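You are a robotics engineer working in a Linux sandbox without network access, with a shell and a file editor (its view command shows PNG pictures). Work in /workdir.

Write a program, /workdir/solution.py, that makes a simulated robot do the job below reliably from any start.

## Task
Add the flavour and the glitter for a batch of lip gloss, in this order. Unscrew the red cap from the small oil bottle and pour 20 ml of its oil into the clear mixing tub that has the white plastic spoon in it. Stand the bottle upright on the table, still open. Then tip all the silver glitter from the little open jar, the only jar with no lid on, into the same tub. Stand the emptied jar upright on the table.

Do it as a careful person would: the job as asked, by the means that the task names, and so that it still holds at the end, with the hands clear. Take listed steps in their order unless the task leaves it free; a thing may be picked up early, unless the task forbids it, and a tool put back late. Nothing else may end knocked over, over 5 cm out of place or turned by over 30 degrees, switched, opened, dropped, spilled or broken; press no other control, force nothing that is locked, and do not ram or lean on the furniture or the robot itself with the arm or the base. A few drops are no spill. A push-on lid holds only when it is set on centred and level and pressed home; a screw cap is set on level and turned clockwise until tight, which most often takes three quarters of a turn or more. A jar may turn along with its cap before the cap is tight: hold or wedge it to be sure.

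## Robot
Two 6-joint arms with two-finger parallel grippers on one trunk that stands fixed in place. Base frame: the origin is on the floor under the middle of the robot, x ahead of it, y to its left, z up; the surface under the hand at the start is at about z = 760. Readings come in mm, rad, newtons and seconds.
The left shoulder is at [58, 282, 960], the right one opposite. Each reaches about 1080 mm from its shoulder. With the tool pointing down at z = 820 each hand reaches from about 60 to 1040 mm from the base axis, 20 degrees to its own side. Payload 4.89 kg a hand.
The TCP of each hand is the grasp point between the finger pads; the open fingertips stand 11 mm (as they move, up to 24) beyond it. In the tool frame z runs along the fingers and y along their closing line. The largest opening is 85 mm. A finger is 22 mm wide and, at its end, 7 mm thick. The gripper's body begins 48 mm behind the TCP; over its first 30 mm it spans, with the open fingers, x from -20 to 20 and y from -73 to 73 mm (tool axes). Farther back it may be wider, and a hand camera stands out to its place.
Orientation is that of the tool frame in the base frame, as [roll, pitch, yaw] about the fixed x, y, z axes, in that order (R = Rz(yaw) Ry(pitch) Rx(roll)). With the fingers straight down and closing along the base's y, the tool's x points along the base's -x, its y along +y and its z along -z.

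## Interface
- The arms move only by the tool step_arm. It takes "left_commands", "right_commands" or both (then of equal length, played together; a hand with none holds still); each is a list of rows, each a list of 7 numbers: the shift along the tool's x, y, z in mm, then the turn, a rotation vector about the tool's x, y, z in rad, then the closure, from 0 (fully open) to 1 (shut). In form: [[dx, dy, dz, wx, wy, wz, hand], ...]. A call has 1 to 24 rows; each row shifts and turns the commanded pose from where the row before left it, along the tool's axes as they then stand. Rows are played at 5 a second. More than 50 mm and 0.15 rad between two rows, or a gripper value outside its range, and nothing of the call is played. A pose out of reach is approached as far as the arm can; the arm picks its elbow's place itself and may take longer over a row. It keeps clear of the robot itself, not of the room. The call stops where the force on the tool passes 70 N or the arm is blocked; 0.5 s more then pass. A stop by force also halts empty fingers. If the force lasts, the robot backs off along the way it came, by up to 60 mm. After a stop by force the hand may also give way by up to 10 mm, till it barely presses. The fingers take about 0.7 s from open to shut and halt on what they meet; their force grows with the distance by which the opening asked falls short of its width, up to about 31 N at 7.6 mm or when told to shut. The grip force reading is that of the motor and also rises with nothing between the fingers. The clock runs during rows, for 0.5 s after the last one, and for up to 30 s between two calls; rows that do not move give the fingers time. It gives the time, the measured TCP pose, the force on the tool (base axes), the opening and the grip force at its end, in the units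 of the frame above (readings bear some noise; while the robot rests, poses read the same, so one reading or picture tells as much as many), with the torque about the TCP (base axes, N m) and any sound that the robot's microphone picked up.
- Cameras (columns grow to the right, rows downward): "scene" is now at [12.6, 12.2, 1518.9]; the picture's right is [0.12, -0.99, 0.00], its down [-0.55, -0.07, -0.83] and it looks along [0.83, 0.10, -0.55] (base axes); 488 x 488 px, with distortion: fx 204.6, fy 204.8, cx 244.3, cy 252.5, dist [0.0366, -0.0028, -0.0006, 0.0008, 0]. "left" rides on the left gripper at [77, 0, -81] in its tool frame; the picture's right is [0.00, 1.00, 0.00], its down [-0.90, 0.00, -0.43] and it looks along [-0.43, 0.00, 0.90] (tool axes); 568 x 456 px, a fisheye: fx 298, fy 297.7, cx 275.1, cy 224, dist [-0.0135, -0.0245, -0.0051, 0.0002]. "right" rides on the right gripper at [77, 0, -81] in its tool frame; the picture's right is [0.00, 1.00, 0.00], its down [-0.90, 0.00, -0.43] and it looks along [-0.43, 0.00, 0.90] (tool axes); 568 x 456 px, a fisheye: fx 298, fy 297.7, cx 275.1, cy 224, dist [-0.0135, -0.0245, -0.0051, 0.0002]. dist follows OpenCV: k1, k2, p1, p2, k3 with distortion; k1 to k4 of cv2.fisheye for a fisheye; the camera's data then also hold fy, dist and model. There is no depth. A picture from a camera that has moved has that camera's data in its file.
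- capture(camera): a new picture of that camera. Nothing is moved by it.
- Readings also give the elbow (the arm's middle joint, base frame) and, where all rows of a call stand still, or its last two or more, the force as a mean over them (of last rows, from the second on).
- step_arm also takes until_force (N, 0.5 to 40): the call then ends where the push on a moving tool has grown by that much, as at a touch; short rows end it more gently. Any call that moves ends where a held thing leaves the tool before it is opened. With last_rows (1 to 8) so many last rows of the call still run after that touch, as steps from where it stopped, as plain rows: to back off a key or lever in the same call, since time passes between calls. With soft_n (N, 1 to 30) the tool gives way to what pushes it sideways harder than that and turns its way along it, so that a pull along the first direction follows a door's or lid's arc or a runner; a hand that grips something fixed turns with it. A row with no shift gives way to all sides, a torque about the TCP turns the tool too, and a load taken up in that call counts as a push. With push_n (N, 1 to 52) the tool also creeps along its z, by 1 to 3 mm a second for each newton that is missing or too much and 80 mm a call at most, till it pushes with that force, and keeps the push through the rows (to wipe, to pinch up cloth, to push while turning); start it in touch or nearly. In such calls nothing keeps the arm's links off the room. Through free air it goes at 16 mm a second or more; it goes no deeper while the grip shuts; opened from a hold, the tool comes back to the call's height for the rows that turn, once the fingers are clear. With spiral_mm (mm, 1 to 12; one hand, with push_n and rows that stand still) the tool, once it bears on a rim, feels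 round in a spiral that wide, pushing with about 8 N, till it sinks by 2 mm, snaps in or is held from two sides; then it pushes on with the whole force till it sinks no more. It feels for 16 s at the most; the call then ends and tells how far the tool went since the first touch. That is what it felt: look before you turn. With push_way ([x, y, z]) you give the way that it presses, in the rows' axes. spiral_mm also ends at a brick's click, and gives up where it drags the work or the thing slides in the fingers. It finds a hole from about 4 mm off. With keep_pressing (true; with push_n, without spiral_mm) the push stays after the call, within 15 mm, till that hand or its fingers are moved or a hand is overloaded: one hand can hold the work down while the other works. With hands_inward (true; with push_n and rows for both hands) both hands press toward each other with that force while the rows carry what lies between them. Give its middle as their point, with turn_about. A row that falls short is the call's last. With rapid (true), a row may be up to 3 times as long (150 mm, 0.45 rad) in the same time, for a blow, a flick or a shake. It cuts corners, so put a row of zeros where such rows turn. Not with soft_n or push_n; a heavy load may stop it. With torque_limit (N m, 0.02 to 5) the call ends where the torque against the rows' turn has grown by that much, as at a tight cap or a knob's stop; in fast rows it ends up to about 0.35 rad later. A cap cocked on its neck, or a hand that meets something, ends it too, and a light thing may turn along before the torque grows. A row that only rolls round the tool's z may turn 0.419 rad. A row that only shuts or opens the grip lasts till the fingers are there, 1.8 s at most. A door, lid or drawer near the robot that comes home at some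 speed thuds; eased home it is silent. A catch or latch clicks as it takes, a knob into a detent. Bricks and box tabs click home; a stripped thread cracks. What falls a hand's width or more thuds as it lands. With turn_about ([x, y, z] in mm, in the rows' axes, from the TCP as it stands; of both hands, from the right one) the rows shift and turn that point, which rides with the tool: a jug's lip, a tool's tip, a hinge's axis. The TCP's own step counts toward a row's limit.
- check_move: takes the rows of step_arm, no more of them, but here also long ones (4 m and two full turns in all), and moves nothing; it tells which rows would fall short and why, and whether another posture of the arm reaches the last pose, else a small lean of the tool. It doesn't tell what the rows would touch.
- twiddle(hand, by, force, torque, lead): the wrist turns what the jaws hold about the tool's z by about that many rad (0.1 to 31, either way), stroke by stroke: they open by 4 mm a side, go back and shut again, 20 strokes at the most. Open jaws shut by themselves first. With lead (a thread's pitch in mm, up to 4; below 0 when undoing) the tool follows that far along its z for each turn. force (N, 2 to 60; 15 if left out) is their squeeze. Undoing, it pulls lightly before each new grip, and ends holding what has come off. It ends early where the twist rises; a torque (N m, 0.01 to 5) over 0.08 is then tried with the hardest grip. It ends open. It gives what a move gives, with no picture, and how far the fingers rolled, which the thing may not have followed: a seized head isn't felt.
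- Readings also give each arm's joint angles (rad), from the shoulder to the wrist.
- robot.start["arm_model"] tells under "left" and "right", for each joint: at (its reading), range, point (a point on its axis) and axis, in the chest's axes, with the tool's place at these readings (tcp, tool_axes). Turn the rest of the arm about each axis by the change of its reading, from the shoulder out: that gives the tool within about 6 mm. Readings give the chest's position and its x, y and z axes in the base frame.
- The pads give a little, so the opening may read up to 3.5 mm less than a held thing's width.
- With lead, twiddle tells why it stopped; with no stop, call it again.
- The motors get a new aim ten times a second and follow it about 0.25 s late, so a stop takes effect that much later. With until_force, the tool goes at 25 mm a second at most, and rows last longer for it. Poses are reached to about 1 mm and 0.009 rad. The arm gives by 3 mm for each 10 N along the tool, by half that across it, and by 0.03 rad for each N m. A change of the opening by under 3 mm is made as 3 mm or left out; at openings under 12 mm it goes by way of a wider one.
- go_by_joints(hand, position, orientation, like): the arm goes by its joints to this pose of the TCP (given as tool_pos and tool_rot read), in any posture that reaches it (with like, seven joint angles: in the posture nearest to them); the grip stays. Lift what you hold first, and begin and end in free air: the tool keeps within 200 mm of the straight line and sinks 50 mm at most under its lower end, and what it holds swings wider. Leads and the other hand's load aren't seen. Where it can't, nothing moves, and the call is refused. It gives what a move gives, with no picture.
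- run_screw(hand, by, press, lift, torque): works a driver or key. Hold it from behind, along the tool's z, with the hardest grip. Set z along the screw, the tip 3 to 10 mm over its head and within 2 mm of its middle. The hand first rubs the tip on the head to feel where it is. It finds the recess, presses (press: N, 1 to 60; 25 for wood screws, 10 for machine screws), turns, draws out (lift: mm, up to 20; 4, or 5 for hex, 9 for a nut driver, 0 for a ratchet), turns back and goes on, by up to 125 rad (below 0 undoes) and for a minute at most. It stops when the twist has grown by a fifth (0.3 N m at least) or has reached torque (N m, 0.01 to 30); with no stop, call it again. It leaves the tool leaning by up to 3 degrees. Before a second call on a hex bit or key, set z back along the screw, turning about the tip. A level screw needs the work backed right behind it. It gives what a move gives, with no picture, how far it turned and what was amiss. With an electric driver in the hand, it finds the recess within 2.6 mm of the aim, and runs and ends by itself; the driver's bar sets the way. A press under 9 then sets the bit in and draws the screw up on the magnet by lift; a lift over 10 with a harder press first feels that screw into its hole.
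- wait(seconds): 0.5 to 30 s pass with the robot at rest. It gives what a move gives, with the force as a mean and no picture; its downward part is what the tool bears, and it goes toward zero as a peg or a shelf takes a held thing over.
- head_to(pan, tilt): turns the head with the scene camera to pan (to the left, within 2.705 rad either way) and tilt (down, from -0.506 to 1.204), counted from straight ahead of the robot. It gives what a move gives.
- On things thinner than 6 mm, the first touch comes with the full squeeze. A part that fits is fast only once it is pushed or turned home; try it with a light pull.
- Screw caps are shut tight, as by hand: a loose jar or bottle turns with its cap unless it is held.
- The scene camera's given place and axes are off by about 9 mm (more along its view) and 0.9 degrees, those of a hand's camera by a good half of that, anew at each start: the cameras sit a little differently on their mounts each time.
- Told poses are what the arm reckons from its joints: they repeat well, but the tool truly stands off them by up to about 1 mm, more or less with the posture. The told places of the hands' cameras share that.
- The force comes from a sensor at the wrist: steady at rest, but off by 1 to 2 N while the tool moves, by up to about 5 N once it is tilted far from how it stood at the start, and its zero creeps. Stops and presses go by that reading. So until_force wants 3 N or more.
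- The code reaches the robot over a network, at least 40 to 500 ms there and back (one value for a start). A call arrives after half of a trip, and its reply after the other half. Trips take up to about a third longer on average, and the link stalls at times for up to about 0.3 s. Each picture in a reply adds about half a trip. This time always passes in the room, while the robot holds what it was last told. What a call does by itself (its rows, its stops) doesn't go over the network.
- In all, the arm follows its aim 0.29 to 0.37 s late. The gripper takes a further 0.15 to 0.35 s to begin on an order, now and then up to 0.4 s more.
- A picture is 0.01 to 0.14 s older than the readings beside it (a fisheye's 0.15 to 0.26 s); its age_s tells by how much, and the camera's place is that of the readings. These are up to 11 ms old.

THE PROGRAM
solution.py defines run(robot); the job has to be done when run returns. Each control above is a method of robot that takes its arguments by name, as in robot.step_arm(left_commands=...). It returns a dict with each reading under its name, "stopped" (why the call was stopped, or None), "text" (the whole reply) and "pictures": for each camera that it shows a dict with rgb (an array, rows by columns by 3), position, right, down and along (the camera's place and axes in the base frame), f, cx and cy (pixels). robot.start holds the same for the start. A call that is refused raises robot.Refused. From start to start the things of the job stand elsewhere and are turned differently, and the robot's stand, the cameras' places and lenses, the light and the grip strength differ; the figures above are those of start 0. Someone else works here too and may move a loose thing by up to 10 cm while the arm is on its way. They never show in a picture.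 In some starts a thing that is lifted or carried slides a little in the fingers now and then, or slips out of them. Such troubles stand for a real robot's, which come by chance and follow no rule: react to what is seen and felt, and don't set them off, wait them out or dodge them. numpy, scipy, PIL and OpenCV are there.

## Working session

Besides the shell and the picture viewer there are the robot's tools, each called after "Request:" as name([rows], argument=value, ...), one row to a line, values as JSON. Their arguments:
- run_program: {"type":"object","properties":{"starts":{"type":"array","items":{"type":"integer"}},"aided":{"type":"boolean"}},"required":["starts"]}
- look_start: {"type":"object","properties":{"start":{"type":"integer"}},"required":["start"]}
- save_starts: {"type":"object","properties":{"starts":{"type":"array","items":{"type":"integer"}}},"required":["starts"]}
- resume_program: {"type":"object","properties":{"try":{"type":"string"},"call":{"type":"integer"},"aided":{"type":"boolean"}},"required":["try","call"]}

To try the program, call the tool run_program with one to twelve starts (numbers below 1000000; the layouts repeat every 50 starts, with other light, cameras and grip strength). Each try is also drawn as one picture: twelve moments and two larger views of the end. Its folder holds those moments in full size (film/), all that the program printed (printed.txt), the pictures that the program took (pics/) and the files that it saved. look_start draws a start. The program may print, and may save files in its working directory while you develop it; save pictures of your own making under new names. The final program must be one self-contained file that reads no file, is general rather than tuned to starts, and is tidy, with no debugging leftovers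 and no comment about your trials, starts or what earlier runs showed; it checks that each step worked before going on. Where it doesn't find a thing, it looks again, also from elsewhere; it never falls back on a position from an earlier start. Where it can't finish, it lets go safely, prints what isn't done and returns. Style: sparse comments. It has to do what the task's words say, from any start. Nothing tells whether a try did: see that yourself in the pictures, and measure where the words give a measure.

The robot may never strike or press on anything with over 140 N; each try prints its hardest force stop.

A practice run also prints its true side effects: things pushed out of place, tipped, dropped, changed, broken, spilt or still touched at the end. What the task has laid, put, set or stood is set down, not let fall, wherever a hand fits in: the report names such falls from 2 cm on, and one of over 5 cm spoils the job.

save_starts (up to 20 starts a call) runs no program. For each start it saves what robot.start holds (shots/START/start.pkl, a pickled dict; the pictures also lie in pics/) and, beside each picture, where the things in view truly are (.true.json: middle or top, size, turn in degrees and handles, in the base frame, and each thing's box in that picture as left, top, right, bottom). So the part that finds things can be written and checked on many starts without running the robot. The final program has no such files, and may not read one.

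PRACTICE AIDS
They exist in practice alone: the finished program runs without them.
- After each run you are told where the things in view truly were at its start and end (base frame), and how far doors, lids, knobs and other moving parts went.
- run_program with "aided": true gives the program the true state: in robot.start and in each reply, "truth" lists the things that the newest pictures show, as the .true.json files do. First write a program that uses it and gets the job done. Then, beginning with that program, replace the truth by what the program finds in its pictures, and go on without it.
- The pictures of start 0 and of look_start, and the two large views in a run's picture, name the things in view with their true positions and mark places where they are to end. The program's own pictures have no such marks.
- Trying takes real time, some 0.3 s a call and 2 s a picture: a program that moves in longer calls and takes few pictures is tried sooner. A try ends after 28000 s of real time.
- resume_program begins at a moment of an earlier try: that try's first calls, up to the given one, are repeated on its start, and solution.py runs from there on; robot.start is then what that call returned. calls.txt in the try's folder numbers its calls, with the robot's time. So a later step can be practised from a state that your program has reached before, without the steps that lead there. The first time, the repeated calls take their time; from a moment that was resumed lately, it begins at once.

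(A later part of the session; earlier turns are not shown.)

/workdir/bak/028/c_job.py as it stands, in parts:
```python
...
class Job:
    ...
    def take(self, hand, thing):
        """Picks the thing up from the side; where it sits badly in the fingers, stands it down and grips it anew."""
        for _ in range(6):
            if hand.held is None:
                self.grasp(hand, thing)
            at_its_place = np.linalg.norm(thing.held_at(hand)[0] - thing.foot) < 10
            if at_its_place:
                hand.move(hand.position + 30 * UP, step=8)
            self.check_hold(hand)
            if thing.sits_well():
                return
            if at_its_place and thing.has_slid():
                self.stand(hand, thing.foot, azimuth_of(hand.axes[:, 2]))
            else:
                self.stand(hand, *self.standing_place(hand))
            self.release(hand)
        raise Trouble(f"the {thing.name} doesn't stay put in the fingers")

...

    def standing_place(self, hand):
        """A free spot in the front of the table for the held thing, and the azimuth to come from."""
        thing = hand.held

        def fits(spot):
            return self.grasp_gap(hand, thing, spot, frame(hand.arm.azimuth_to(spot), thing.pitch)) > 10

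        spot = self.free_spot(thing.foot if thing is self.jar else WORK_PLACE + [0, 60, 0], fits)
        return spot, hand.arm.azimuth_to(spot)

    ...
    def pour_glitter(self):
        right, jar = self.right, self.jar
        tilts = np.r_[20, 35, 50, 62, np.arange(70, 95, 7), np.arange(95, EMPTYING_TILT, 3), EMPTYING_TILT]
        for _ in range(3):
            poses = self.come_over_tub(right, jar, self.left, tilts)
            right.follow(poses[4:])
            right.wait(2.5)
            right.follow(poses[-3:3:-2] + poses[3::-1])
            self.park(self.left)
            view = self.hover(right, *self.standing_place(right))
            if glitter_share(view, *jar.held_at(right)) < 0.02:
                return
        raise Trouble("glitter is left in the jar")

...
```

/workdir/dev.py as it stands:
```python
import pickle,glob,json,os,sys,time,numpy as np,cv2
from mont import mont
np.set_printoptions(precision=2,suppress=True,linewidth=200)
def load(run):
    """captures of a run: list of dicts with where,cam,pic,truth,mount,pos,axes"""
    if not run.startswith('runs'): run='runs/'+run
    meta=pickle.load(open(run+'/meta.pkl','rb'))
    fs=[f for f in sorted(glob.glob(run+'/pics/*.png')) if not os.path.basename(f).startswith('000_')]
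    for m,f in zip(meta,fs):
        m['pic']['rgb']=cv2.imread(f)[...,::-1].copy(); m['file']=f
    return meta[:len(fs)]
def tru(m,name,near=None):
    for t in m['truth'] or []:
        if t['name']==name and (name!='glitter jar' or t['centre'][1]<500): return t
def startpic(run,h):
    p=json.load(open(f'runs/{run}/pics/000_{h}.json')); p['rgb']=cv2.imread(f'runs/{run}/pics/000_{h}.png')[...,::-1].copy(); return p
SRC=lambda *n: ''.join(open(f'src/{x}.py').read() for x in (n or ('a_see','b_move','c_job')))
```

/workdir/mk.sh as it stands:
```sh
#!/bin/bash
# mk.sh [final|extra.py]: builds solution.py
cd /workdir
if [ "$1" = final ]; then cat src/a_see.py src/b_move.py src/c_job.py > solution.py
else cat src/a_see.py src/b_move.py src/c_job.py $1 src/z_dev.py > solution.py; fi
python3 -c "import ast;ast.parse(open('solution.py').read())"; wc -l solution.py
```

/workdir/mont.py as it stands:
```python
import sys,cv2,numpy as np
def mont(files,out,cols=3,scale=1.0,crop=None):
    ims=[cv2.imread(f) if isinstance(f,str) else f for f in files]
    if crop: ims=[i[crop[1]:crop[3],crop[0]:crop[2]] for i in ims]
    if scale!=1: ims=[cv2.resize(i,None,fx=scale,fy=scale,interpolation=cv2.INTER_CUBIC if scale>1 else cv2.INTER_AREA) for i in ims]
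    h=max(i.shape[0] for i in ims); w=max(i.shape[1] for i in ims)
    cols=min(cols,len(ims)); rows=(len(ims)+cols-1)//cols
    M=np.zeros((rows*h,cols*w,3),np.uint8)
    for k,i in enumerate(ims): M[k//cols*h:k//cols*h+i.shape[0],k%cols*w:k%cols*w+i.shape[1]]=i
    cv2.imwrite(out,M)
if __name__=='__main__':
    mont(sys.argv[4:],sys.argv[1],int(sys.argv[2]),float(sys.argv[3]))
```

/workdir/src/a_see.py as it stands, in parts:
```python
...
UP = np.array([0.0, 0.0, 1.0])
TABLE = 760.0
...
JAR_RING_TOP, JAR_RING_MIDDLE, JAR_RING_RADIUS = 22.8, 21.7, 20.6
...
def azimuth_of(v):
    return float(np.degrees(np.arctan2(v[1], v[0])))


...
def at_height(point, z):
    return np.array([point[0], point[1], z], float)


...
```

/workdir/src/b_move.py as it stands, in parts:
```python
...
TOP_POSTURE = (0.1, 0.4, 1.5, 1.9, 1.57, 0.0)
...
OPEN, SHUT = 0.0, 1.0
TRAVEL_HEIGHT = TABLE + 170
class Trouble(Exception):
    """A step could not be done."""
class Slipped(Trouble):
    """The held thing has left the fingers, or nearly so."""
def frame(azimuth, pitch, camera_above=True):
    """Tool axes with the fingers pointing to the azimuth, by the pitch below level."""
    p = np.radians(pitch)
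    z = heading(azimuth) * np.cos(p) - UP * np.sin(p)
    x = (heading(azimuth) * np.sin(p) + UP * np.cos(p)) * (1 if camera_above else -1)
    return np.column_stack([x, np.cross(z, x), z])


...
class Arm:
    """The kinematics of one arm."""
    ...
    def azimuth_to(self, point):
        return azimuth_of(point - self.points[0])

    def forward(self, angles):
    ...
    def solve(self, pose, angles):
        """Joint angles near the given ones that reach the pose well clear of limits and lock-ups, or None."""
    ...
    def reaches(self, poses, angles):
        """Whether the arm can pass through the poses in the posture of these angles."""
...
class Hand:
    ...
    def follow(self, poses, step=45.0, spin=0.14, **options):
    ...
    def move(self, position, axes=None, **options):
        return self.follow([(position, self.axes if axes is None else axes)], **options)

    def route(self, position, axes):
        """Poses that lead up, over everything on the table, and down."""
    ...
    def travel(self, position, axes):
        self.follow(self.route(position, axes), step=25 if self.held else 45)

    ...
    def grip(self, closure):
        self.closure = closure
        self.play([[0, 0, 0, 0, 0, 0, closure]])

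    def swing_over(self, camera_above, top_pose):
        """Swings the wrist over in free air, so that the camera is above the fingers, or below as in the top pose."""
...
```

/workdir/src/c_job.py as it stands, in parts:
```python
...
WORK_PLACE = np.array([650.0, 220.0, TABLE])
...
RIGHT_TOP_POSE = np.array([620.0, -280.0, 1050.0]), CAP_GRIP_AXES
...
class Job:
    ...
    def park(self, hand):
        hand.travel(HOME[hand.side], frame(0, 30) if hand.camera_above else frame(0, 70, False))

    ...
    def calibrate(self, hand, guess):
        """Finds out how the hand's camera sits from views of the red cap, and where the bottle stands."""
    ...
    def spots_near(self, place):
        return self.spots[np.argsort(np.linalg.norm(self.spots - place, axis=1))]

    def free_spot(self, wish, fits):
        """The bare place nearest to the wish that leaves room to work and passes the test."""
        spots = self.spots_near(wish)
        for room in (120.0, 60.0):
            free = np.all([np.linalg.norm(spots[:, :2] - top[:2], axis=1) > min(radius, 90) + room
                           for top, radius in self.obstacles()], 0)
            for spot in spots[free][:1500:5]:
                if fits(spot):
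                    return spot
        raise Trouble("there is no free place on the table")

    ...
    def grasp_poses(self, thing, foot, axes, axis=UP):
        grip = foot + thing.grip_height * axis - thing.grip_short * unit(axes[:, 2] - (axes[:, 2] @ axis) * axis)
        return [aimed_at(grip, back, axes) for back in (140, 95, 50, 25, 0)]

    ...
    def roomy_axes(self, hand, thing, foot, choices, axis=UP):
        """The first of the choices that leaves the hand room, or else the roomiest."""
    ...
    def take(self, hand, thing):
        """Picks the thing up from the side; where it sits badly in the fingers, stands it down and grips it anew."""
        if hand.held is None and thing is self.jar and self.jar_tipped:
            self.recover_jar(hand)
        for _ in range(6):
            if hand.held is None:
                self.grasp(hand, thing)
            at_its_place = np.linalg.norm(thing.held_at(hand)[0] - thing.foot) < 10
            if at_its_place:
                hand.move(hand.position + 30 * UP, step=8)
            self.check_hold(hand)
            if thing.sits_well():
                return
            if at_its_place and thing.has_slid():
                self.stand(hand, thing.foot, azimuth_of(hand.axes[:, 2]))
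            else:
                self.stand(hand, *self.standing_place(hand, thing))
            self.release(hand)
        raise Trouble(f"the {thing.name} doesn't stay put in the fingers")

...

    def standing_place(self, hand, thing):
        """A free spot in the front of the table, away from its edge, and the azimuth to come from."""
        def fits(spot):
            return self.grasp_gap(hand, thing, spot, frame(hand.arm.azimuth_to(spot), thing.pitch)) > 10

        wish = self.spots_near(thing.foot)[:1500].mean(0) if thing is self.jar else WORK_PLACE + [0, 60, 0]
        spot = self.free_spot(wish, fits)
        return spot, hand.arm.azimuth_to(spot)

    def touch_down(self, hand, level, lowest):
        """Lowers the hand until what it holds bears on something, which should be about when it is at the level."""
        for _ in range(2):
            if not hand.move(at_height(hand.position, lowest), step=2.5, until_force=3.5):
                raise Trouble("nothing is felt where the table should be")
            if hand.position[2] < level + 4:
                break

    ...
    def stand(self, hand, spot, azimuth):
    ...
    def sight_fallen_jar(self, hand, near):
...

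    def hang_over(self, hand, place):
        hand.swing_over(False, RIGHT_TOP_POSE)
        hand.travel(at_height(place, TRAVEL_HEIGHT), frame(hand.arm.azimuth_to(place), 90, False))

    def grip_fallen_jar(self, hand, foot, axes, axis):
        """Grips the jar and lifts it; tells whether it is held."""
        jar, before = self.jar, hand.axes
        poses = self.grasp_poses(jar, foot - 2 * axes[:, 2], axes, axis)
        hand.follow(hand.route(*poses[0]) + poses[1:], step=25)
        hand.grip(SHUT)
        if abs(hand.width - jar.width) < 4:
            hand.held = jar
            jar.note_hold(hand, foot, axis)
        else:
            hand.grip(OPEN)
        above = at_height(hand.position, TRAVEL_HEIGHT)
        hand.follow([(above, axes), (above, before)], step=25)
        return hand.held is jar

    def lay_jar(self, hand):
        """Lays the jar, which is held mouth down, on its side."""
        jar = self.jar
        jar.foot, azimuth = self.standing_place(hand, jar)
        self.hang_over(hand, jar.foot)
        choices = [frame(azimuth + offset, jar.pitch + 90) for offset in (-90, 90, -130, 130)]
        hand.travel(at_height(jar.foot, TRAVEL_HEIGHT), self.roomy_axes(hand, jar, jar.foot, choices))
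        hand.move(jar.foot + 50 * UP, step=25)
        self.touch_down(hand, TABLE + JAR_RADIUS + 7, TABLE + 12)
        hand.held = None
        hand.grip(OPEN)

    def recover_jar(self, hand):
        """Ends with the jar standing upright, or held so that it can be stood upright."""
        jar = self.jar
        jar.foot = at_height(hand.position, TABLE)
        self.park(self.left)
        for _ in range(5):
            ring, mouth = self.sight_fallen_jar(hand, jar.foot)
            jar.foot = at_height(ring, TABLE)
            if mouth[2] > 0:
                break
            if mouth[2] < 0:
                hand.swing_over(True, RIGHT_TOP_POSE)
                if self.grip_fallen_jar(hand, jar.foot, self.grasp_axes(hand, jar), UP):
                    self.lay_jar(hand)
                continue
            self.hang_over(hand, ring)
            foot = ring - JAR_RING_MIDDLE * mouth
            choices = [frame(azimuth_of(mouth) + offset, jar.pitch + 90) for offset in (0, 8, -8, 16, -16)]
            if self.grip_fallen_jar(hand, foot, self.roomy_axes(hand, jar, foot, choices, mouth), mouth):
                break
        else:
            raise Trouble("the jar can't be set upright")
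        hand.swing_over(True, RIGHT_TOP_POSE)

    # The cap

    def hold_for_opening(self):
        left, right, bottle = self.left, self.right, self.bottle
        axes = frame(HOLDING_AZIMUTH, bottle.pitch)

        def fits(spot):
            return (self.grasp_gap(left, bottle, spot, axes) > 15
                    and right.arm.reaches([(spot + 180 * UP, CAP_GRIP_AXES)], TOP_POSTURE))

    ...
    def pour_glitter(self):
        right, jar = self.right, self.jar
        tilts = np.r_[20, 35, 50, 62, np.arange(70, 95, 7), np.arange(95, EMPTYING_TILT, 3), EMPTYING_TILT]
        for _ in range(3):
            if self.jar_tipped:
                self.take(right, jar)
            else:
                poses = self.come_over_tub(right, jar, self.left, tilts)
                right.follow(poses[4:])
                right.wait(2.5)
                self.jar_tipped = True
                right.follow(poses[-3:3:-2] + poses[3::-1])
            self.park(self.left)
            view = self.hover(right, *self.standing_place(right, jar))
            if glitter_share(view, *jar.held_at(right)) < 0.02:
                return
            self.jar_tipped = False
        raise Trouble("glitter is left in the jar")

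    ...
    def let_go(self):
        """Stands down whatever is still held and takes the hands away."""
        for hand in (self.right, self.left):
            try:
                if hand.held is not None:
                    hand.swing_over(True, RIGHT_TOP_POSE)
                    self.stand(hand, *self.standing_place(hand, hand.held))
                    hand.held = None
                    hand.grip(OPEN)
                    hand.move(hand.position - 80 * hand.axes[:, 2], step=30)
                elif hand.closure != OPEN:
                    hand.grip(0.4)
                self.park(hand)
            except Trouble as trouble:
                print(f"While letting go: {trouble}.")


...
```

```bash
cd /workdir && cat > t36.py <<'E'
from dev import *
exec(SRC())
s=pickle.load(open('shots/0/start.pkl','rb'))
arm=Arm(s['arm_model']['right'],np.array(s['chest position']))
for x,y in ((540,-100),(600,-250),(650,-100),(720,-200),(760,0),(650,100)):
    spot=np.array([x,y,782.]); az=arm.azimuth_to(spot); print(x,y,round(az))
    for d in (-110,-90,-70,-50,30,50,70,90,110):
        q=arm.solve((spot+[0,0,150],frame(az,90,False)),TOP_POSTURE)
        q=arm.solve((spot+[0,0,150],frame(az+np.sign(d)*90,90)),q)
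        ok=arm.reaches([(spot+[0,0,150],frame(az+d,27)),(spot,frame(az+d,27))],q)
        if ok:
            q=arm.solve((spot,frame(az+d,27)),arm.solve((spot+[0,0,150],frame(az+d,27)),q))
            P=arm.forward(q)[2]
            print('   ',d,q.round(2),'w1',P[3].round(),'w2',P[4].round(),'w3',P[5].round())
E
python3 t36.py
```

```text
540 -100 34
    -110 [ 0.69  0.85  1.52  1.67  2.5  -0.75] w1 [511. -37. 957.] w2 [430.  61. 957.] w3 [510.  23. 846.]
    -90 [ 0.73  0.8   1.81  2.34  2.65 -1.27] w1 [432. -80. 918.] w2 [348.  15. 918.] w3 [470.   5. 846.]
    -70 [ 0.72  0.88  1.99  3.27  2.63 -2.02] w1 [ 381. -129.  853.] w2 [297. -33. 853.] w3 [438. -25. 847.]
    -50 [ 0.66  0.95  2.09  3.9   2.38 -2.58] w1 [ 359. -180.  816.] w2 [281. -80. 816.] w3 [418. -64. 847.]
    30 [-0.02  0.92  2.31  3.92  0.63  2.37] w1 [ 365. -419.  828.] w2 [ 368. -292.  828.] w3 [ 484. -213.  847.]
    50 [-0.06  0.75  2.24  3.08  0.47  1.68] w1 [ 409. -435.  883.] w2 [ 417. -308.  883.] w3 [ 526. -226.  847.]
    70 [-0.04  0.67  2.01  2.19  0.54  1.  ] w1 [ 497. -433.  940.] w2 [ 503. -306.  940.] w3 [ 570. -223.  846.]
    90 [0.01 0.75 1.72 1.65 0.73 0.61] w1 [ 592. -407.  965.] w2 [ 591. -280.  965.] w3 [ 610. -205.  846.]
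    110 [0.09 0.86 1.45 1.33 0.94 0.38] w1 [ 669. -359.  974.] w2 [ 657. -233.  974.] w3 [ 642. -175.  846.]
600 -250 17
    -110 [ 0.41  0.84  1.56  1.68  2.5  -0.75] w1 [ 590. -181.  957.] w2 [540. -65. 957.] w3 [ 605. -124.  846.]
    -90 [ 0.45  0.79  1.84  2.36  2.65 -1.27] w1 [ 503. -201.  918.] w2 [448. -86. 918.] w3 [ 562. -129.  846.]
    -70 [ 0.44  0.87  2.02  3.28  2.63 -2.02] w1 [ 439. -233.  854.] w2 [ 385. -118.  854.] w3 [ 523. -150.  847.]
    -50 [ 0.38  0.95  2.12  3.93  2.38 -2.58] w1 [ 404. -276.  816.] w2 [ 357. -158.  816.] w3 [ 493. -182.  847.]
    30 [-0.32  0.92  2.34  3.93  0.62  2.35] w1 [ 341. -505.  829.] w2 [ 380. -385.  829.] w3 [ 514. -343.  847.]
    50 [-0.36  0.74  2.27  3.07  0.47  1.64] w1 [ 379. -533.  885.] w2 [ 424. -414.  885.] w3 [ 551. -367.  846.]
    70 [-0.34  0.66  2.04  2.18  0.55  0.98] w1 [ 466. -556.  941.] w2 [ 508. -436.  941.] w3 [ 594. -376.  846.]
    90 [-0.28  0.73  1.75  1.66  0.73  0.6 ] w1 [ 564. -559.  965.] w2 [ 599. -437.  965.] w3 [ 638. -371.  846.]
    110 [-0.2   0.84  1.49  1.35  0.95  0.37] w1 [ 650. -534.  975.] w2 [ 676. -410.  975.] w3 [ 677. -350.  846.]
650 -100 28
    -110 [ 0.59  1.02  1.16  1.49  2.51 -0.77] w1 [624. -35. 956.] w2 [554.  70. 956.] w3 [631.  25. 846.]
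    -90 [ 0.62  0.93  1.51  2.21  2.66 -1.31] w1 [541. -71. 915.] w2 [467.  33. 915.] w3 [589.  11. 846.]
    -70 [ 0.61  0.97  1.71  3.11  2.62 -2.06] w1 [ 487. -113.  850.] w2 [414.  -9. 850.] w3 [555. -16. 847.]
    -50 [ 0.55  1.    1.83  3.7   2.37 -2.59] w1 [ 461. -163.  816.] w2 [394. -55. 816.] w3 [532. -54. 847.]
    30 [0.   0.95 2.03 3.78 0.71 2.51] w1 [ 468. -411.  820.] w2 [ 468. -284.  820.] w3 [ 584. -208.  847.]
    50 [-0.05  0.87  1.96  3.12  0.49  1.9 ] w1 [ 505. -434.  863.] w2 [ 511. -307.  863.] w3 [ 624. -224.  847.]
    70 [-0.04  0.81  1.75  2.2   0.51  1.17] w1 [ 582. -436.  927.] w2 [ 588. -309.  927.] w3 [ 668. -225.  846.]
    90 [-0.01  0.89  1.42  1.56  0.67  0.69] w1 [ 679. -416.  960.] w2 [ 680. -289.  960.] w3 [ 710. -211.  846.]
    110 [0.06 1.04 1.08 1.17 0.89 0.42] w1 [ 760. -373.  973.] w2 [ 753. -246.  973.] w3 [ 744. -184.  846.]
720 -200 18
    -110 [ 0.41  1.07  1.05  1.43  2.51 -0.77] w1 [ 706. -132.  956.] w2 [655. -15. 956.] w3 [723. -74. 846.]
    -90 [ 0.44  0.97  1.42  2.17  2.66 -1.32] w1 [ 617. -152.  914.] w2 [563. -37. 914.] w3 [680. -80. 846.]
    -70 [ 0.43  1.    1.63  3.06  2.62 -2.07] w1 [ 556. -184.  850.] w2 [503. -69. 850.] w3 [ 641. -101.  847.]
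    -50 [ 0.38  1.02  1.76  3.65  2.36 -2.6 ] w1 [ 523. -229.  816.] w2 [ 476. -111.  816.] w3 [ 612. -134.  847.]
    30 [-0.15  0.97  1.96  3.74  0.73  2.53] w1 [ 491. -477.  819.] w2 [ 509. -351.  819.] w3 [ 636. -295.  847.]
    50 [-0.2   0.9   1.88  3.11  0.5   1.95] w1 [ 523. -506.  859.] w2 [ 548. -382.  859.] w3 [ 673. -318.  847.]
    70 [-0.2   0.84  1.68  2.2   0.5   1.21] w1 [ 596. -521.  924.] w2 [ 621. -397.  924.] w3 [ 716. -326.  846.]
    90 [-0.16  0.94  1.34  1.53  0.66  0.71] w1 [ 694. -518.  959.] w2 [ 715. -393.  959.] w3 [ 760. -320.  846.]
    110 [-0.11  1.1   0.96  1.11  0.88  0.43] w1 [ 782. -489.  973.] w2 [ 796. -363.  973.] w3 [ 799. -299.  847.]
760 0 31
    -90 [ 0.64  1.21  0.89  1.91  2.66 -1.36] w1 [646.  24. 911.] w2 [570. 126. 911.] w3 [695. 109. 847.]
    -70 [ 0.63  1.17  1.19  2.82  2.61 -2.1 ] w1 [595. -20. 847.] w2 [520.  83. 847.] w3 [661.  79. 847.]
    -50 [ 0.59  1.15  1.36  3.38  2.36 -2.61] w1 [573. -71. 816.] w2 [502.  35. 816.] w3 [640.  41. 847.]
    30 [0.16 1.08 1.57 3.53 0.79 2.62] w1 [ 612. -324.  815.] w2 [ 592. -199.  815.] w3 [ 698. -111.  847.]
    50 [0.11 1.06 1.47 3.01 0.54 2.11] w1 [ 651. -349.  846.] w2 [ 637. -223.  846.] w3 [ 740. -125.  847.]
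    70 [0.1  1.05 1.26 2.13 0.48 1.37] w1 [ 715. -348.  910.] w2 [ 703. -222.  910.] w3 [ 784. -124.  847.]
    90 [0.12 1.2  0.78 1.31 0.62 0.8 ] w1 [ 809. -321.  954.] w2 [ 793. -195.  954.] w3 [ 825. -109.  847.]
650 100 41
    -90 [ 0.82  1.14  1.05  1.99  2.66 -1.35] w1 [534. 103. 912.] w2 [441. 189. 912.] w3 [566. 195. 847.]
    -70 [ 0.82  1.12  1.31  2.89  2.61 -2.09] w1 [492.  51. 848.] w2 [399. 138. 848.] w3 [539. 160. 847.]
    -50 [ 0.77  1.11  1.47  3.45  2.36 -2.6 ] w1 [479.  -4. 816.] w2 [390.  87. 816.] w3 [525. 119. 847.]
    30 [0.32 1.05 1.67 3.59 0.78 2.6 ] w1 [ 560. -245.  816.] w2 [ 520. -125.  816.] w3 [609. -20. 847.]
    50 [0.27 1.02 1.58 3.04 0.53 2.08] w1 [ 602. -262.  849.] w2 [ 568. -140.  849.] w3 [653. -27. 847.]
    70 [0.26 0.99 1.37 2.15 0.48 1.33] w1 [ 667. -249.  913.] w2 [ 634. -126.  913.] w3 [696. -18. 847.]
    90 [0.29 1.12 0.95 1.38 0.63 0.78] w1 [ 755. -206.  955.] w2 [719. -84. 955.] w3 [734.   5. 847.]
```

```bash
cd /workdir && python3 - <<'E'
def rep(a,b,n=1):
    global s
    assert s.count(a)==n,(a,s.count(a))
    s=s.replace(a,b)
s=open('src/c_job.py').read()
a=s.index("    def hang_over(self, hand, place):"); b=s.index("    # The cap\n")
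s=s[:a]+'''    def hang_over(self, hand, place):
        hand.follow(hand.route(at_height(place, TRAVEL_HEIGHT), frame(hand.arm.azimuth_to(place), 90, False)), step=25)

    def turn_jar(self, hand, ring, mouth):
        """Gives the jar a quarter turn: from its mouth onto its side, or from its side onto its foot."""
        jar = self.jar

        def axes_at(foot, lying, azimuths, axis=UP):
            choices = [frame(azimuth, jar.pitch + 90 * lying) for azimuth in azimuths]
            return self.roomy_axes(hand, jar, foot, choices, axis)

        hand.swing_over(False, RIGHT_TOP_POSE)
        self.hang_over(hand, ring)
        lying, sideways = mouth[2] == 0, hand.arm.azimuth_to(ring) + np.array([75, 90, 110, -100])
        foot, axis = (ring - JAR_RING_MIDDLE * mouth, mouth) if lying else (jar.foot, UP)
        axes = axes_at(foot, lying, azimuth_of(mouth) + np.array([0, 8, -8, 16, -16]) if lying else sideways, axis)
        spot = self.free_spot(self.roomy_place(ring), lambda spot: True)
        turned = axes_at(spot, not lying, sideways)
        poses = self.grasp_poses(jar, foot - 2 * axes[:, 2], axes, axis)
        hand.follow(hand.route(*poses[0]) + poses[1:], step=25)
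        hand.grip(SHUT)
        if abs(hand.width - jar.width) < 4:
            hand.move(at_height(hand.position, TRAVEL_HEIGHT), step=25)
            self.hang_over(hand, spot)
            hand.follow([(hand.position, turned), (spot + 50 * UP, turned)], step=25)
            self.touch_down(hand, TABLE + 27, TABLE + 12)
            jar.foot = spot
        hand.grip(OPEN)
        hand.move(at_height(hand.position, TRAVEL_HEIGHT), step=25)
        self.hang_over(hand, jar.foot)

    def recover_jar(self, hand):
        """Finds the jar where the hand has lost it, and sets it upright if need be."""
        jar = self.jar
        jar.foot = at_height(hand.position, TABLE)
        self.park(self.left)
        for _ in range(6):
            ring, mouth = self.sight_fallen_jar(hand, jar.foot)
            jar.foot = at_height(ring, TABLE)
            if mouth[2] > 0:
                hand.swing_over(True, RIGHT_TOP_POSE)
                return
            self.turn_jar(hand, ring, mouth)
        raise Trouble("the jar can't be set upright")

'''+s[b:]
rep('''                    hand.swing_over(True, RIGHT_TOP_POSE)
                    self.stand(''','''                    self.stand(''')
rep('''        wish = self.spots_near(thing.foot)[:1500].mean(0) if thing is self.jar else WORK_PLACE + [0, 60, 0]
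        spot = self.free_spot(wish, fits)
''','''        spot = self.free_spot(self.roomy_place(thing.foot) if thing is self.jar else WORK_PLACE + [0, 60, 0], fits)
''')
rep('''    def free_spot(self, wish, fits):''','''    def roomy_place(self, near):
        return self.spots_near(near)[:1500].mean(0)

    def free_spot(self, wish, fits):''')
# the held thing is always the one to be stood
rep("def standing_place(self, hand, thing):\n        \"\"\"A free spot in the front of the table, away from its edge, and the azimuth to come from.\"\"\"\n","def standing_place(self, hand):\n        \"\"\"A free spot in the front of the table for the held thing, and the azimuth to come from.\"\"\"\n        thing = hand.held\n\n")
s=s.replace("standing_place(hand, thing)","standing_place(hand)").replace("standing_place(hand, hand.held)","standing_place(hand)").replace("standing_place(right, jar)","standing_place(right)")
open('src/c_job.py','w').write(s)
E
cat > x_drop.py <<'E'

def _quick_uncap(self):
    self.park(self.left)
    self.calibrate(self.right, self.bottle.foot)
    self.right.swing_over(True, RIGHT_TOP_POSE)
Job.uncap = _quick_uncap
Job.pour_oil = Job.stand_bottle = lambda self: None
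_put = Job.put_down
def _drop(self, hand, jar):
    Job.put_down = _put
    _put(self, hand, jar)
    rng = np.random.default_rng(int(abs(self.start["left_tool_pos"][0] * 1000 + self.start["right_tool_pos"][1] * 10)))
    variant = rng.integers(2)
    spot = jar.foot + np.r_[rng.uniform(-50, 50, 2), 0]
    azimuth = hand.arm.azimuth_to(spot)
    d = rng.uniform(20, 325) if variant else 90
    print("fake:", "lying" if variant else "upside down", "d", d, "mouth", azimuth + d, "at", spot)
    hand.swing_over(False, RIGHT_TOP_POSE)
    self.hang_over(hand, jar.foot)
    axes = frame(hand.arm.azimuth_to(jar.foot) + 80, 27)
    poses = self.grasp_poses(jar, jar.foot - 2 * axes[:, 2], axes)
    hand.follow(hand.route(*poses[0]) + poses[1:], step=25)
    hand.grip(SHUT)
    hand.move(at_height(hand.position, TRAVEL_HEIGHT), step=25)
    self.hang_over(hand, spot)
    hand.move(hand.position, frame(azimuth + d, 117))
    hand.move(spot + 30 * UP, step=15)
    hand.grip(OPEN)
    hand.move(hand.position + [0, 0, 140])
    self.hang_over(hand, spot)
    if variant == 0:
        ring, mouth = self.sight_fallen_jar(hand, spot)
        self.turn_jar(hand, ring - 11.4 * mouth, -mouth)
        spot = jar.foot
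    hand.swing_over(True, RIGHT_TOP_POSE)
    hand.travel(spot + np.r_[rng.uniform(-40, 40, 2), 120], frame(azimuth, 27))
    hand.grip(SHUT)
    raise Slipped("fake")
Job.put_down = _drop
E
./mk.sh x_drop.py; awk 'length>120' src/[abc]*.py
```

```text
1370 solution.py
```

Request:
run_program(starts=[1,7,13,9], aided=true)

```text
start 1: the program ran to its end; ended at 394 s after 206 calls; force stops 0; side effects: none; picture: runs/035_start1/film.png
truly, at the start (base frame, mm): cherry oil bottle middle [753.0, -6.0, 806.0], turned 82.0 degrees; mixing tub middle [910.0, 50.0, 799.0], turned -76.0 degrees; work table top [925.0, 0.0, 760.0], turned -90.0 degrees; glitter jar middle [677.0, -68.0, 776.0], turned 121.0 degrees; lid middle [650.0, -300.0, 764.0], turned -90.0 degrees; lid middle [753.0, -6.0, 849.0], turned 82.0 degrees
truly, at the end (base frame, mm): cherry oil bottle middle [753.0, -6.0, 806.0], turned 82.0 degrees; mixing tub middle [910.0, 50.0, 799.0], turned -76.0 degrees; work table top [925.0, 0.0, 760.0], turned -90.0 degrees; glitter jar middle [657.0, -136.0, 776.0], turned 150.0 degrees; lid middle [650.0, -300.0, 764.0], turned -90.0 degrees; kitchen scale tare button middle [824.0, 405.0, 779.0], slid to -0.0 (shut 0.0, open 2.0); pigment pouch middle [858.0, -488.0, 763.0], turned -93.0 degrees; pigment pouch middle [861.0, -381.0, 763.0], turned -86.0 degrees; kitchen scale middle [910.0, 460.0, 769.0], turned -90.0 degrees; purple pouch zip middle [900.0, -490.0, 763.0], turned to -0.0 degrees (shut 0.0, open 70.0)
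truly, parts that move: kitchen scale tare button slides from 0 (shut) to 2 (open) mm: -0 at the start, -0 to -0 on the way, -0 at the end; blue pouch zip turns from 0 (shut) to 70 (open) degrees: -0 at the start, -0 to -0 on the way, -0 at the end; purple pouch zip turns from 0 (shut) to 70 (open) degrees: -0 at the start, -0 to -0 on the way, -0 at the end; red pouch zip turns from 0 (shut) to 70 (open) degrees: -0 at the start, -0 to -0 on the way, -0 at the end; alcohol spray trigger turns from 0 (shut) to 20 (open) degrees: -0 at the start, -0 to -0 on the way, -0 at the end
fake: upside down d 90 mouth 123.69135025047441 at [583.008 -71.111 760.   ]
Trying again: fake.
Done.
t 394.2 weights None None tilt None

start 7: the program ran to its end; ended at 585 s after 305 calls; force stops 0; side effects: none; picture: runs/035_start7/film.png
truly, at the start (base frame, mm): cherry oil bottle middle [698.0, 225.0, 806.0], turned -10.0 degrees; mixing tub middle [960.0, 50.0, 799.0], turned -76.0 degrees; work table top [975.0, 0.0, 760.0], turned -90.0 degrees; glitter jar middle [713.0, -207.0, 776.0], turned -77.0 degrees; lid middle [698.0, 225.0, 849.0], turned -10.0 degrees; kitchen scale tare button middle [874.0, 405.0, 779.0], slid to -0.0 (shut 0.0, open 2.0); lid middle [700.0, -300.0, 764.0], turned -90.0 degrees
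truly, at the end (base frame, mm): cherry oil bottle middle [698.0, 225.0, 806.0], turned -10.0 degrees; mixing tub middle [960.0, 50.0, 799.0], turned -76.0 degrees; work table top [975.0, 0.0, 760.0], turned -90.0 degrees; glitter jar middle [705.0, 51.0, 776.0], turned 135.0 degrees; lid middle [698.0, 225.0, 849.0], turned -10.0 degrees; lid middle [700.0, -300.0, 764.0], turned -90.0 degrees; kitchen scale tare button middle [874.0, 405.0, 779.0], slid to -0.0 (shut 0.0, open 2.0)
truly, parts that move: kitchen scale tare button slides from 0 (shut) to 2 (open) mm: -0 at the start, -0 to -0 on the way, -0 at the end; blue pouch zip turns from 0 (shut) to 70 (open) degrees: -0 at the start, -0 to -0 on the way, -0 at the end; alcohol spray trigger turns from 0 (shut) to 20 (open) degrees: -0 at the start, -0 to -0 on the way, -0 at the end; red pouch zip turns from 0 (shut) to 70 (open) degrees: -0 at the start, -0 to -0 on the way, -0 at the end; purple pouch zip turns from 0 (shut) to 70 (open) degrees: -0 at the start, -0 to -0 on the way, -0 at the end
fake: lying d 114.11845886158346 mouth 140.11307055498511 at [ 657.029 -128.83   760.   ]
Trying again: the right hand's hold gave way.
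Trying again: the right hand's hold gave way.
Trying again: the right hand's hold gave way.
Trying again: the right hand's hold gave way.
Done.
t 585.2 weights None None tilt None

start 13: the program ran to its end; ended at 197 s after 111 calls; force stops 0; side effects: none; picture: runs/035_start13/film.png
truly, at the start (base frame, mm): cherry oil bottle middle [588.0, 161.0, 806.0], turned 128.0 degrees; mixing tub middle [910.0, 0.0, 799.0], turned -76.0 degrees; work table top [925.0, -50.0, 760.0], turned -90.0 degrees; glitter jar middle [715.0, -239.0, 776.0], turned -55.0 degrees; lid middle [588.0, 161.0, 849.0], turned 128.0 degrees; lid middle [650.0, -350.0, 764.0], turned -90.0 degrees; pigment pouch middle [861.0, -431.0, 763.0], turned -86.0 degrees
truly, at the end (base frame, mm): cherry oil bottle middle [588.0, 161.0, 806.0], turned 128.0 degrees; mixing tub middle [910.0, 0.0, 799.0], turned -76.0 degrees; work table top [925.0, -50.0, 760.0], turned -90.0 degrees; glitter jar middle [645.0, -177.0, 776.0], turned -51.0 degrees; lid middle [650.0, -350.0, 764.0], turned -90.0 degrees; lid middle [588.0, 161.0, 849.0], turned 128.0 degrees; kitchen scale tare button middle [824.0, 355.0, 779.0], slid to -0.0 (shut 0.0, open 2.0); pigment pouch middle [861.0, -431.0, 763.0], turned -86.0 degrees; pigment pouch middle [858.0, -538.0, 763.0], turned -93.0 degrees; glitter jar middle [830.0, 650.0, 776.0], turned -87.0 degrees; red pouch zip middle [902.0, -428.0, 763.0], turned to -0.0 degrees (shut 0.0, open 70.0); kitchen scale middle [910.0, 410.0, 769.0], turned -90.0 degrees
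truly, parts that move: kitchen scale tare button slides from 0 (shut) to 2 (open) mm: -0 at the start, -0 to -0 on the way, -0 at the end; blue pouch zip turns from 0 (shut) to 70 (open) degrees: -0 at the start, -0 to -0 on the way, -0 at the end; red pouch zip turns from 0 (shut) to 70 (open) degrees: -0 at the start, -0 to -0 on the way, -0 at the end; purple pouch zip turns from 0 (shut) to 70 (open) degrees: -0 at the start, -0 to -0 on the way, -0 at the end; alcohol spray trigger turns from 0 (shut) to 20 (open) degrees: -0 at the start, -0 to -0 on the way, -0 at the end
fake: lying d 169.50495044908018 mouth 185.9913316890513 at [ 662.516 -241.782  760.   ]
Trying again: the right hand's hold gave way.
Done.
t 197.1 weights None None tilt None

start 9: the program ran to its end; ended at 344 s after 204 calls; force stops 0; side effects: none; picture: runs/035_start9/film.png
truly, at the start (base frame, mm): cherry oil bottle middle [530.0, -65.0, 806.0], turned -82.0 degrees; mixing tub middle [860.0, 0.0, 799.0], turned -76.0 degrees; work table top [875.0, -50.0, 760.0], turned -90.0 degrees; glitter jar middle [602.0, -241.0, 776.0], turned -119.0 degrees; lid middle [530.0, -65.0, 849.0], turned -82.0 degrees; lid middle [600.0, -350.0, 764.0], turned -90.0 degrees; kitchen scale tare button middle [774.0, 355.0, 779.0], slid to -0.0 (shut 0.0, open 2.0)
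truly, at the end (base frame, mm): cherry oil bottle middle [530.0, -65.0, 806.0], turned -82.0 degrees; mixing tub middle [860.0, 0.0, 799.0], turned -76.0 degrees; work table top [875.0, -50.0, 760.0], turned -90.0 degrees; glitter jar middle [604.0, -183.0, 776.0], turned -176.0 degrees; lid middle [600.0, -350.0, 764.0], turned -90.0 degrees; kitchen scale tare button middle [774.0, 355.0, 779.0], slid to -0.0 (shut 0.0, open 2.0); pigment pouch middle [811.0, -431.0, 763.0], turned -86.0 degrees; pigment pouch middle [808.0, -538.0, 763.0], turned -93.0 degrees; lid middle [780.0, 650.0, 791.0], turned -87.0 degrees; kitchen scale middle [860.0, 410.0, 769.0], turned -90.0 degrees; red pouch zip middle [852.0, -428.0, 763.0], turned to -0.0 degrees (shut 0.0, open 70.0); lid middle [530.0, -65.0, 849.0], turned -82.0 degrees; purple pouch zip middle [850.0, -540.0, 763.0], turned to -0.0 degrees (shut 0.0, open 70.0)
truly, parts that move: kitchen scale tare button slides from 0 (shut) to 2 (open) mm: -0 at the start, -0 to -0 on the way, -0 at the end; blue pouch zip turns from 0 (shut) to 70 (open) degrees: -0 at the start, -0 to -0 on the way, -0 at the end; red pouch zip turns from 0 (shut) to 70 (open) degrees: -0 at the start, -0 to -0 on the way, -0 at the end; purple pouch zip turns from 0 (shut) to 70 (open) degrees: -0 at the start, -0 to -0 on the way, -0 at the end; alcohol spray trigger turns from 0 (shut) to 20 (open) degrees: -0 at the start, -0 to -0 on the way, -0 at the end; filler lever turns from 0 (shut) to 50 (open) degrees: -0 at the start, -0 to -0 on the way, -0 at the end
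fake: upside down d 90 mouth 112.67498096988099 at [ 662.913 -168.105  760.   ]
Trying again: fake.
Done.
t 344.3 weights None None tilt None
```

```bash
cd /workdir; for s in 7; do echo == $s; awk '/_drop/{f=1} f' runs/035_start$s/log.txt | sed "s/stand_jar>//; s/_drop>//; s/put_down>take>//; s/array//g; s/{'cher.*'glit'/glit/; s/sight_fallen_jar>search/S/; s/recover_jar/R/" | grep -v "look_at>travel\|park>\|swing_over>\|S>look_at " | cut -c1-150 | sed -n '8,130p'; done
```

```text
== 7
131.6 r hang_over n8 [682.2, -164.3, 930.8] w85.3 F[0.1, 0.1, 0.2] 
137.5 r _drop n24 [689.9, -205.0, 799.7] w85.3 F[-2.1, -2.4, -0.8] 
139.1 r _drop n3 [682.8, -172.4, 782.6] w85.3 F[-2.3, -2.6, -0.7] 
141.8 r grip n1 [682.7, -172.4, 782.6] w40.7 F[-2.3, -2.7, -0.7] 
144.0 r move n6 [683.0, -172.0, 929.8] w40.3 F[-2.6, -2.3, -1.8] 
148.0 r hang_over n15 [657.2, -128.7, 930.5] w40.3 F[0.4, -0.4, -0.3] 
150.8 r move n9 [657.0, -128.8, 930.6] w40.3 F[0.9, 0.3, 0.8] 
153.4 r move n10 [656.8, -129.0, 811.6] w0.0 F[0.8, 0.3, 1.4] stopped in row 9 (right hand): the held thing left the tool; the commanded pose is now t
154.7 l move>wait n0 [560.5, 431.4, 1050.3] w85.3 F[0.2, 0.5, -0.9] 
157.6 r R>sight_fallen_jar>move n3 [657.1, -129.0, 930.4] w0.0 F[0.9, 0.5, 0.8] 
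159.8 r R>sight_fallen_jar>grip n1 [657.3, -129.0, 930.3] w85.3 F[1.1, 0.4, 0.8] 
     = find_fallen_jar (([ 659.3, -179. ,  781. ]), ([-0.766,  0.643,  0.   ]))
  PIC 24 right R>S>finder>look_at glit: ([669.0, -181.0, 780.0], 96)}
     = find_fallen_jar None
     = find_fallen_jar (([ 659.3, -179. ,  781. ]), ([-0.766,  0.643,  0.   ]))
  PIC 26 right R>S>finder>look_at glit: ([669.0, -181.0, 780.0], 96)}
     = find_fallen_jar None
     = find_fallen_jar None
     = find_fallen_jar (([ 659.3, -179. ,  781. ]), ([-0.766,  0.643,  0.   ]))
  PIC 29 right R>S>finder>look_at glit: ([669.0, -181.0, 780.0], 96)}
     = find_fallen_jar (([ 659.3, -179. ,  781. ]), ([-0.766,  0.643,  0.   ]))
226.3 r R>turn_jar>hang_over n1 [659.1, -178.8, 931.0] w85.3 F[0.3, -0.4, 0.2] 
231.4 r R>turn_jar n17 [659.0, -178.2, 787.6] w85.3 F[0.8, 0.3, 1.6] 
234.3 r R>turn_jar>grip n1 [659.0, -178.4, 787.6] w39.9 F[0.9, 0.4, 1.6] 
236.5 r R>turn_jar>move n6 [658.6, -178.7, 929.1] w40.3 F[0.9, 0.3, 0.4] 
239.6 r R>turn_jar>hang_over n10 [730.2, -62.6, 929.8] w0.0 F[0.2, -0.4, -0.1] stopped in row 10 (right hand): the held thing left the tool; the comma
240.9 l R>turn_jar>hang_over>wait n0 [559.8, 430.1, 1049.6] w85.3 F[0.9, 0.1, -0.5] 
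243.2 r R>sight_fallen_jar>move n1 [730.2, -62.7, 929.9] w0.0 F[0.2, -0.4, 0.1] 
245.3 r R>sight_fallen_jar>grip n1 [730.2, -62.7, 929.9] w85.3 F[0.2, -0.5, 0.3] 
     = find_fallen_jar (([725.2, -67.7, 770.3]), ([-0., -0., -1.]))
  PIC 33 right R>S>finder>look_at glit: ([727.0, -65.0, 776.0], 180)}
     = find_fallen_jar (([726.2, -66.7, 770.3]), ([-0., -0., -1.]))
262.8 r R>turn_jar>hang_over n1 [726.5, -67.5, 929.3] w85.3 F[-0.1, -0.3, 0.0] 
269.3 r R>turn_jar n24 [735.2, -106.0, 800.8] w85.3 F[-2.2, -2.8, -1.0] 
270.9 r R>turn_jar n3 [727.5, -72.8, 783.2] w85.3 F[-2.2, -2.6, -1.2] 
273.8 r R>turn_jar>grip n1 [727.6, -72.9, 783.4] w41.6 F[-2.2, -2.9, -0.9] 
276.0 r R>turn_jar>move n6 [727.5, -72.9, 930.3] w41.6 F[-2.3, -2.5, -1.6] 
280.1 r R>turn_jar>hang_over n16 [602.8, 2.1, 930.0] w41.6 F[0.6, -0.2, -0.3] 
285.2 r R>turn_jar n20 [601.7, 2.0, 809.8] w41.6 F[1.5, 0.7, 0.8] 
288.3 r R>turn_jar>touch_down>move n16 [601.7, 2.9, 788.9] w41.6 F[1.4, 0.6, 2.1] stopped in row 11 (right hand): the force on the tool changed by as 
290.3 r R>turn_jar>grip n1 [601.6, 2.9, 788.8] w85.3 F[1.5, 0.5, 1.0] 
292.5 r R>turn_jar>move n6 [601.7, 1.8, 929.7] w85.3 F[1.6, 1.3, 0.1] 
296.6 r R>turn_jar>hang_over n15 [602.7, 1.9, 929.8] w85.3 F[0.2, -0.2, 0.3] 
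297.8 r R>sight_fallen_jar>move n1 [602.5, 2.3, 929.8] w85.3 F[0.3, -0.4, 0.4] 
299.0 r R>sight_fallen_jar>grip n1 [602.5, 2.3, 929.8] w85.3 F[-0.1, -0.5, 0.2] 
     = find_fallen_jar (([607. , -15.5, 781. ]), ([ 0.174, -0.985, -0.   ]))
  PIC 37 right R>S>finder>look_at glit: ([606.0, -6.0, 780.0], 96)}
     = find_fallen_jar (([608. , -15.5, 781. ]), ([ 0.174, -0.985, -0.   ]))
315.8 r R>turn_jar>hang_over n1 [608.5, -16.0, 929.4] w85.3 F[-0.1, -0.3, -0.2] 
321.1 r R>turn_jar n17 [609.3, -16.8, 788.4] w85.3 F[-1.2, -1.4, -0.2] 
323.7 r R>turn_jar>grip n1 [609.1, -16.3, 788.3] w39.7 F[-1.1, -1.3, -0.5] 
325.9 r R>turn_jar>move n6 [609.0, -16.3, 929.5] w39.7 F[-1.4, -1.2, -1.4] 
328.0 r R>turn_jar>hang_over n10 [691.3, 2.0, 930.3] w5.2 F[-0.9, -0.6, 0.0] stopped in row 7 (right hand): the held thing left the tool; the commande
329.4 l R>turn_jar>hang_over>wait n0 [560.3, 429.9, 1050.2] w85.3 F[0.5, 0.1, -0.3] 
331.7 r R>sight_fallen_jar>move n1 [691.2, 2.0, 930.3] w0.0 F[-1.1, -0.5, 0.2] 
333.9 r R>sight_fallen_jar>grip n1 [691.2, 2.0, 930.3] w84.8 F[-1.0, -0.7, 0.0] 
     = find_fallen_jar (([643.7,  34.5, 770.3]), ([-0., -0., -1.]))
  PIC 41 right R>S>finder>look_at glit: ([645.0, 37.0, 776.0], 180)}
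     = find_fallen_jar (([643.7,  34.5, 770.3]), ([-0., -0., -1.]))
351.8 r R>turn_jar>hang_over n1 [644.1, 34.8, 930.2] w84.8 F[-0.1, -0.2, 0.4] 
358.6 r R>turn_jar n24 [658.0, -3.1, 799.9] w84.8 F[-1.9, -2.7, -1.4] 
360.2 r R>turn_jar n3 [645.0, 27.6, 783.1] w84.8 F[-1.9, -2.5, -1.3] 
362.4 r R>turn_jar>grip n1 [644.9, 27.6, 783.1] w41.6 F[-1.7, -2.6, -1.3] 
364.5 r R>turn_jar>move n6 [645.1, 27.5, 929.9] w41.6 F[-2.0, -2.2, -2.3] 
368.4 r R>turn_jar>hang_over n14 [764.2, -39.9, 930.8] w41.6 F[0.1, -0.2, -0.4] 
373.0 r R>turn_jar n18 [763.6, -39.0, 809.0] w41.6 F[1.2, 0.0, 0.5] 
375.9 r R>turn_jar>touch_down>move n15 [764.0, -39.0, 789.4] w41.6 F[1.7, 0.2, 1.8] stopped in row 10 (right hand): the force on the tool changed by a
378.1 r R>turn_jar>grip n1 [764.0, -39.0, 789.3] w85.3 F[1.5, 0.4, 1.0] 
380.3 r R>turn_jar>move n6 [763.8, -39.7, 930.2] w85.3 F[1.7, 0.3, 0.0] 
383.9 r R>turn_jar>hang_over n13 [763.5, -40.1, 930.5] w85.3 F[0.2, -0.1, -0.4] 
385.2 r R>sight_fallen_jar>move n1 [763.6, -40.3, 930.4] w85.3 F[0.2, 0.3, -0.6] 
386.4 r R>sight_fallen_jar>grip n1 [763.6, -40.3, 930.4] w85.3 F[0.1, 0.0, -0.7] 
     = find_fallen_jar (([771.5, -55. , 781. ]), ([ 0.342, -0.94 , -0.   ]))
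  PIC 45 right R>S>finder>look_at glit: ([770.0, -47.0, 780.0], 96)}
     = find_fallen_jar (([771.5, -56. , 781. ]), ([ 0.342, -0.94 , -0.   ]))
404.8 r R>turn_jar>hang_over n1 [771.4, -55.5, 929.7] w85.3 F[0.1, -0.2, -0.3] 
410.3 r R>turn_jar n19 [772.4, -57.8, 787.3] w85.3 F[-0.6, -1.4, -0.6] 
413.0 r R>turn_jar>grip n1 [772.4, -57.8, 787.2] w39.3 F[-0.4, -1.5, -0.5] 
415.2 r R>turn_jar>move n6 [772.6, -58.3, 930.6] w39.3 F[-1.2, -1.3, -1.6] 
418.5 r R>turn_jar>hang_over n10 [638.3, -10.5, 929.3] w24.8 F[0.8, -0.2, -0.4] stopped in row 10 (right hand): the held thing left the tool; the comm
419.9 l R>turn_jar>hang_over>wait n0 [560.1, 430.1, 1050.2] w85.3 F[0.3, 0.1, -1.5] 
422.2 r R>sight_fallen_jar>move n1 [638.3, -10.6, 929.4] w0.0 F[0.8, -0.2, -0.4] 
424.4 r R>sight_fallen_jar>grip n1 [638.1, -10.6, 930.3] w85.3 F[0.7, -0.1, -0.5] 
     = find_fallen_jar (([735.8,  76.9, 770.3]), ([-0., -0., -1.]))
  PIC 49 right R>S>finder>look_at glit: ([739.0, 81.0, 776.0], 180)}
     = find_fallen_jar (([737.8,  78.9, 770.3]), ([-0., -0., -1.]))
443.2 r R>turn_jar>hang_over n1 [737.5, 78.2, 929.8] w85.3 F[0.0, -0.2, -0.2] 
449.8 r R>turn_jar n24 [752.1, 42.4, 799.6] w85.3 F[-2.1, -2.5, -1.4] 
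451.4 r R>turn_jar n3 [740.0, 73.1, 782.8] w85.3 F[-2.2, -2.3, -1.3] 
454.0 r R>turn_jar>grip n1 [740.0, 73.2, 782.8] w41.6 F[-1.8, -2.4, -1.3] 
456.2 r R>turn_jar>move n6 [740.4, 73.1, 930.6] w41.6 F[-2.1, -2.1, -2.0] 
460.4 r R>turn_jar>hang_over n16 [601.5, 38.0, 930.0] w41.6 F[0.6, 0.3, -0.3] 
465.2 r R>turn_jar n19 [602.2, 38.3, 810.0] w41.6 F[1.8, 0.5, 0.6] 
468.4 r R>turn_jar>touch_down>move n16 [602.7, 38.2, 788.1] w41.6 F[1.7, 0.9, 1.5] stopped in row 11 (right hand): the force on the tool changed by as
470.7 r R>turn_jar>grip n1 [602.7, 38.2, 788.0] w85.3 F[1.6, 0.9, 1.0] 
472.9 r R>turn_jar>move n6 [602.3, 38.2, 929.7] w85.3 F[1.4, 1.0, 0.2] 
476.6 r R>turn_jar>hang_over n14 [602.3, 37.9, 930.1] w85.3 F[0.3, -0.1, -0.4] 
477.8 r R>sight_fallen_jar>move n1 [602.5, 37.8, 930.1] w85.3 F[0.3, -0.1, -0.3] 
479.0 r R>sight_fallen_jar>grip n1 [602.5, 37.8, 930.1] w85.3 F[0.3, -0.1, -0.3] 
     = find_fallen_jar (([602.,  18., 781.]), ([ 0.342, -0.94 , -0.   ]))
  PIC 53 right R>S>finder>look_at glit: ([600.0, 27.0, 780.0], 96)}
     = find_fallen_jar (([602.,  19., 781.]), ([ 0.342, -0.94 , -0.   ]))
497.1 r R>turn_jar>hang_over n1 [601.8, 18.9, 929.6] w85.3 F[0.1, -0.3, -0.6] 
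502.4 r R>turn_jar n18 [602.9, 18.5, 788.5] w85.3 F[-0.8, -1.2, -1.0] 
505.3 r R>turn_jar>grip n1 [603.0, 18.6, 788.7] w39.9 F[-0.7, -1.2, -0.9] 
507.5 r R>turn_jar>move n6 [602.9, 18.6, 929.7] w39.9 F[-1.2, -1.3, -1.4] 
510.4 r R>turn_jar>hang_over n10 [739.3, 50.3, 929.2] w39.9 F[-0.3, 0.1, -0.6] 
515.4 r R>turn_jar n20 [741.0, 49.9, 810.0] w39.9 F[-2.2, -2.0, -2.1] 
518.8 r R>turn_jar>touch_down>move n16 [741.2, 49.9, 785.9] w39.9 F[-2.4, -1.8, -0.7] stopped in row 13 (right hand): the force on the tool changed by
520.6 r R>turn_jar>grip n1 [741.2, 49.9, 785.9] w85.3 F[-2.3, -2.1, -1.6] 
522.8 r R>turn_jar>move n6 [741.2, 49.7, 930.3] w85.3 F[-2.2, -2.2, -2.3] 
526.8 r R>turn_jar>hang_over n15 [739.2, 50.2, 929.4] w85.3 F[0.4, -0.4, -0.7] 
528.0 r R>sight_fallen_jar>move n1 [739.2, 50.1, 929.7] w85.3 F[0.2, -0.1, -0.9] 
529.2 r R>sight_fallen_jar>grip n1 [739.2, 50.1, 929.7] w85.3 F[0.3, -0.2, -0.5] 
     = find_fallen_jar (([740. ,  57.5, 781.7]), ([0., 0., 1.]))
  PIC 57 right R>S>finder>look_at glit: ([739.0, 57.0, 776.0], 0)}
     = find_fallen_jar (([740. ,  56.5, 781.7]), ([0., 0., 1.]))
552.0 r R>swing_over n0 [560.2, -550.1, 1020.3] w85.3 F[-1.5, -1.9, 1.5] 
557.5 r grasp>close_in>travel n10 [634.6, -17.5, 846.0] w85.3 F[-2.4, -2.5, 1.5] 
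  PIC 58 right grasp>close_in glit: ([739.0, 57.0, 776.0], 0)}
     = find_jar (([739.205,  57.203, 760.   ]), 0.9993146657943726)
560.0 r grasp>close_in>move n4 [697.8, 28.6, 804.1] w85.3 F[-2.6, -2.9, 1.3] 
  PIC 59 right grasp>close_in glit: ([739.0, 57.0, 776.0], 0)}
```

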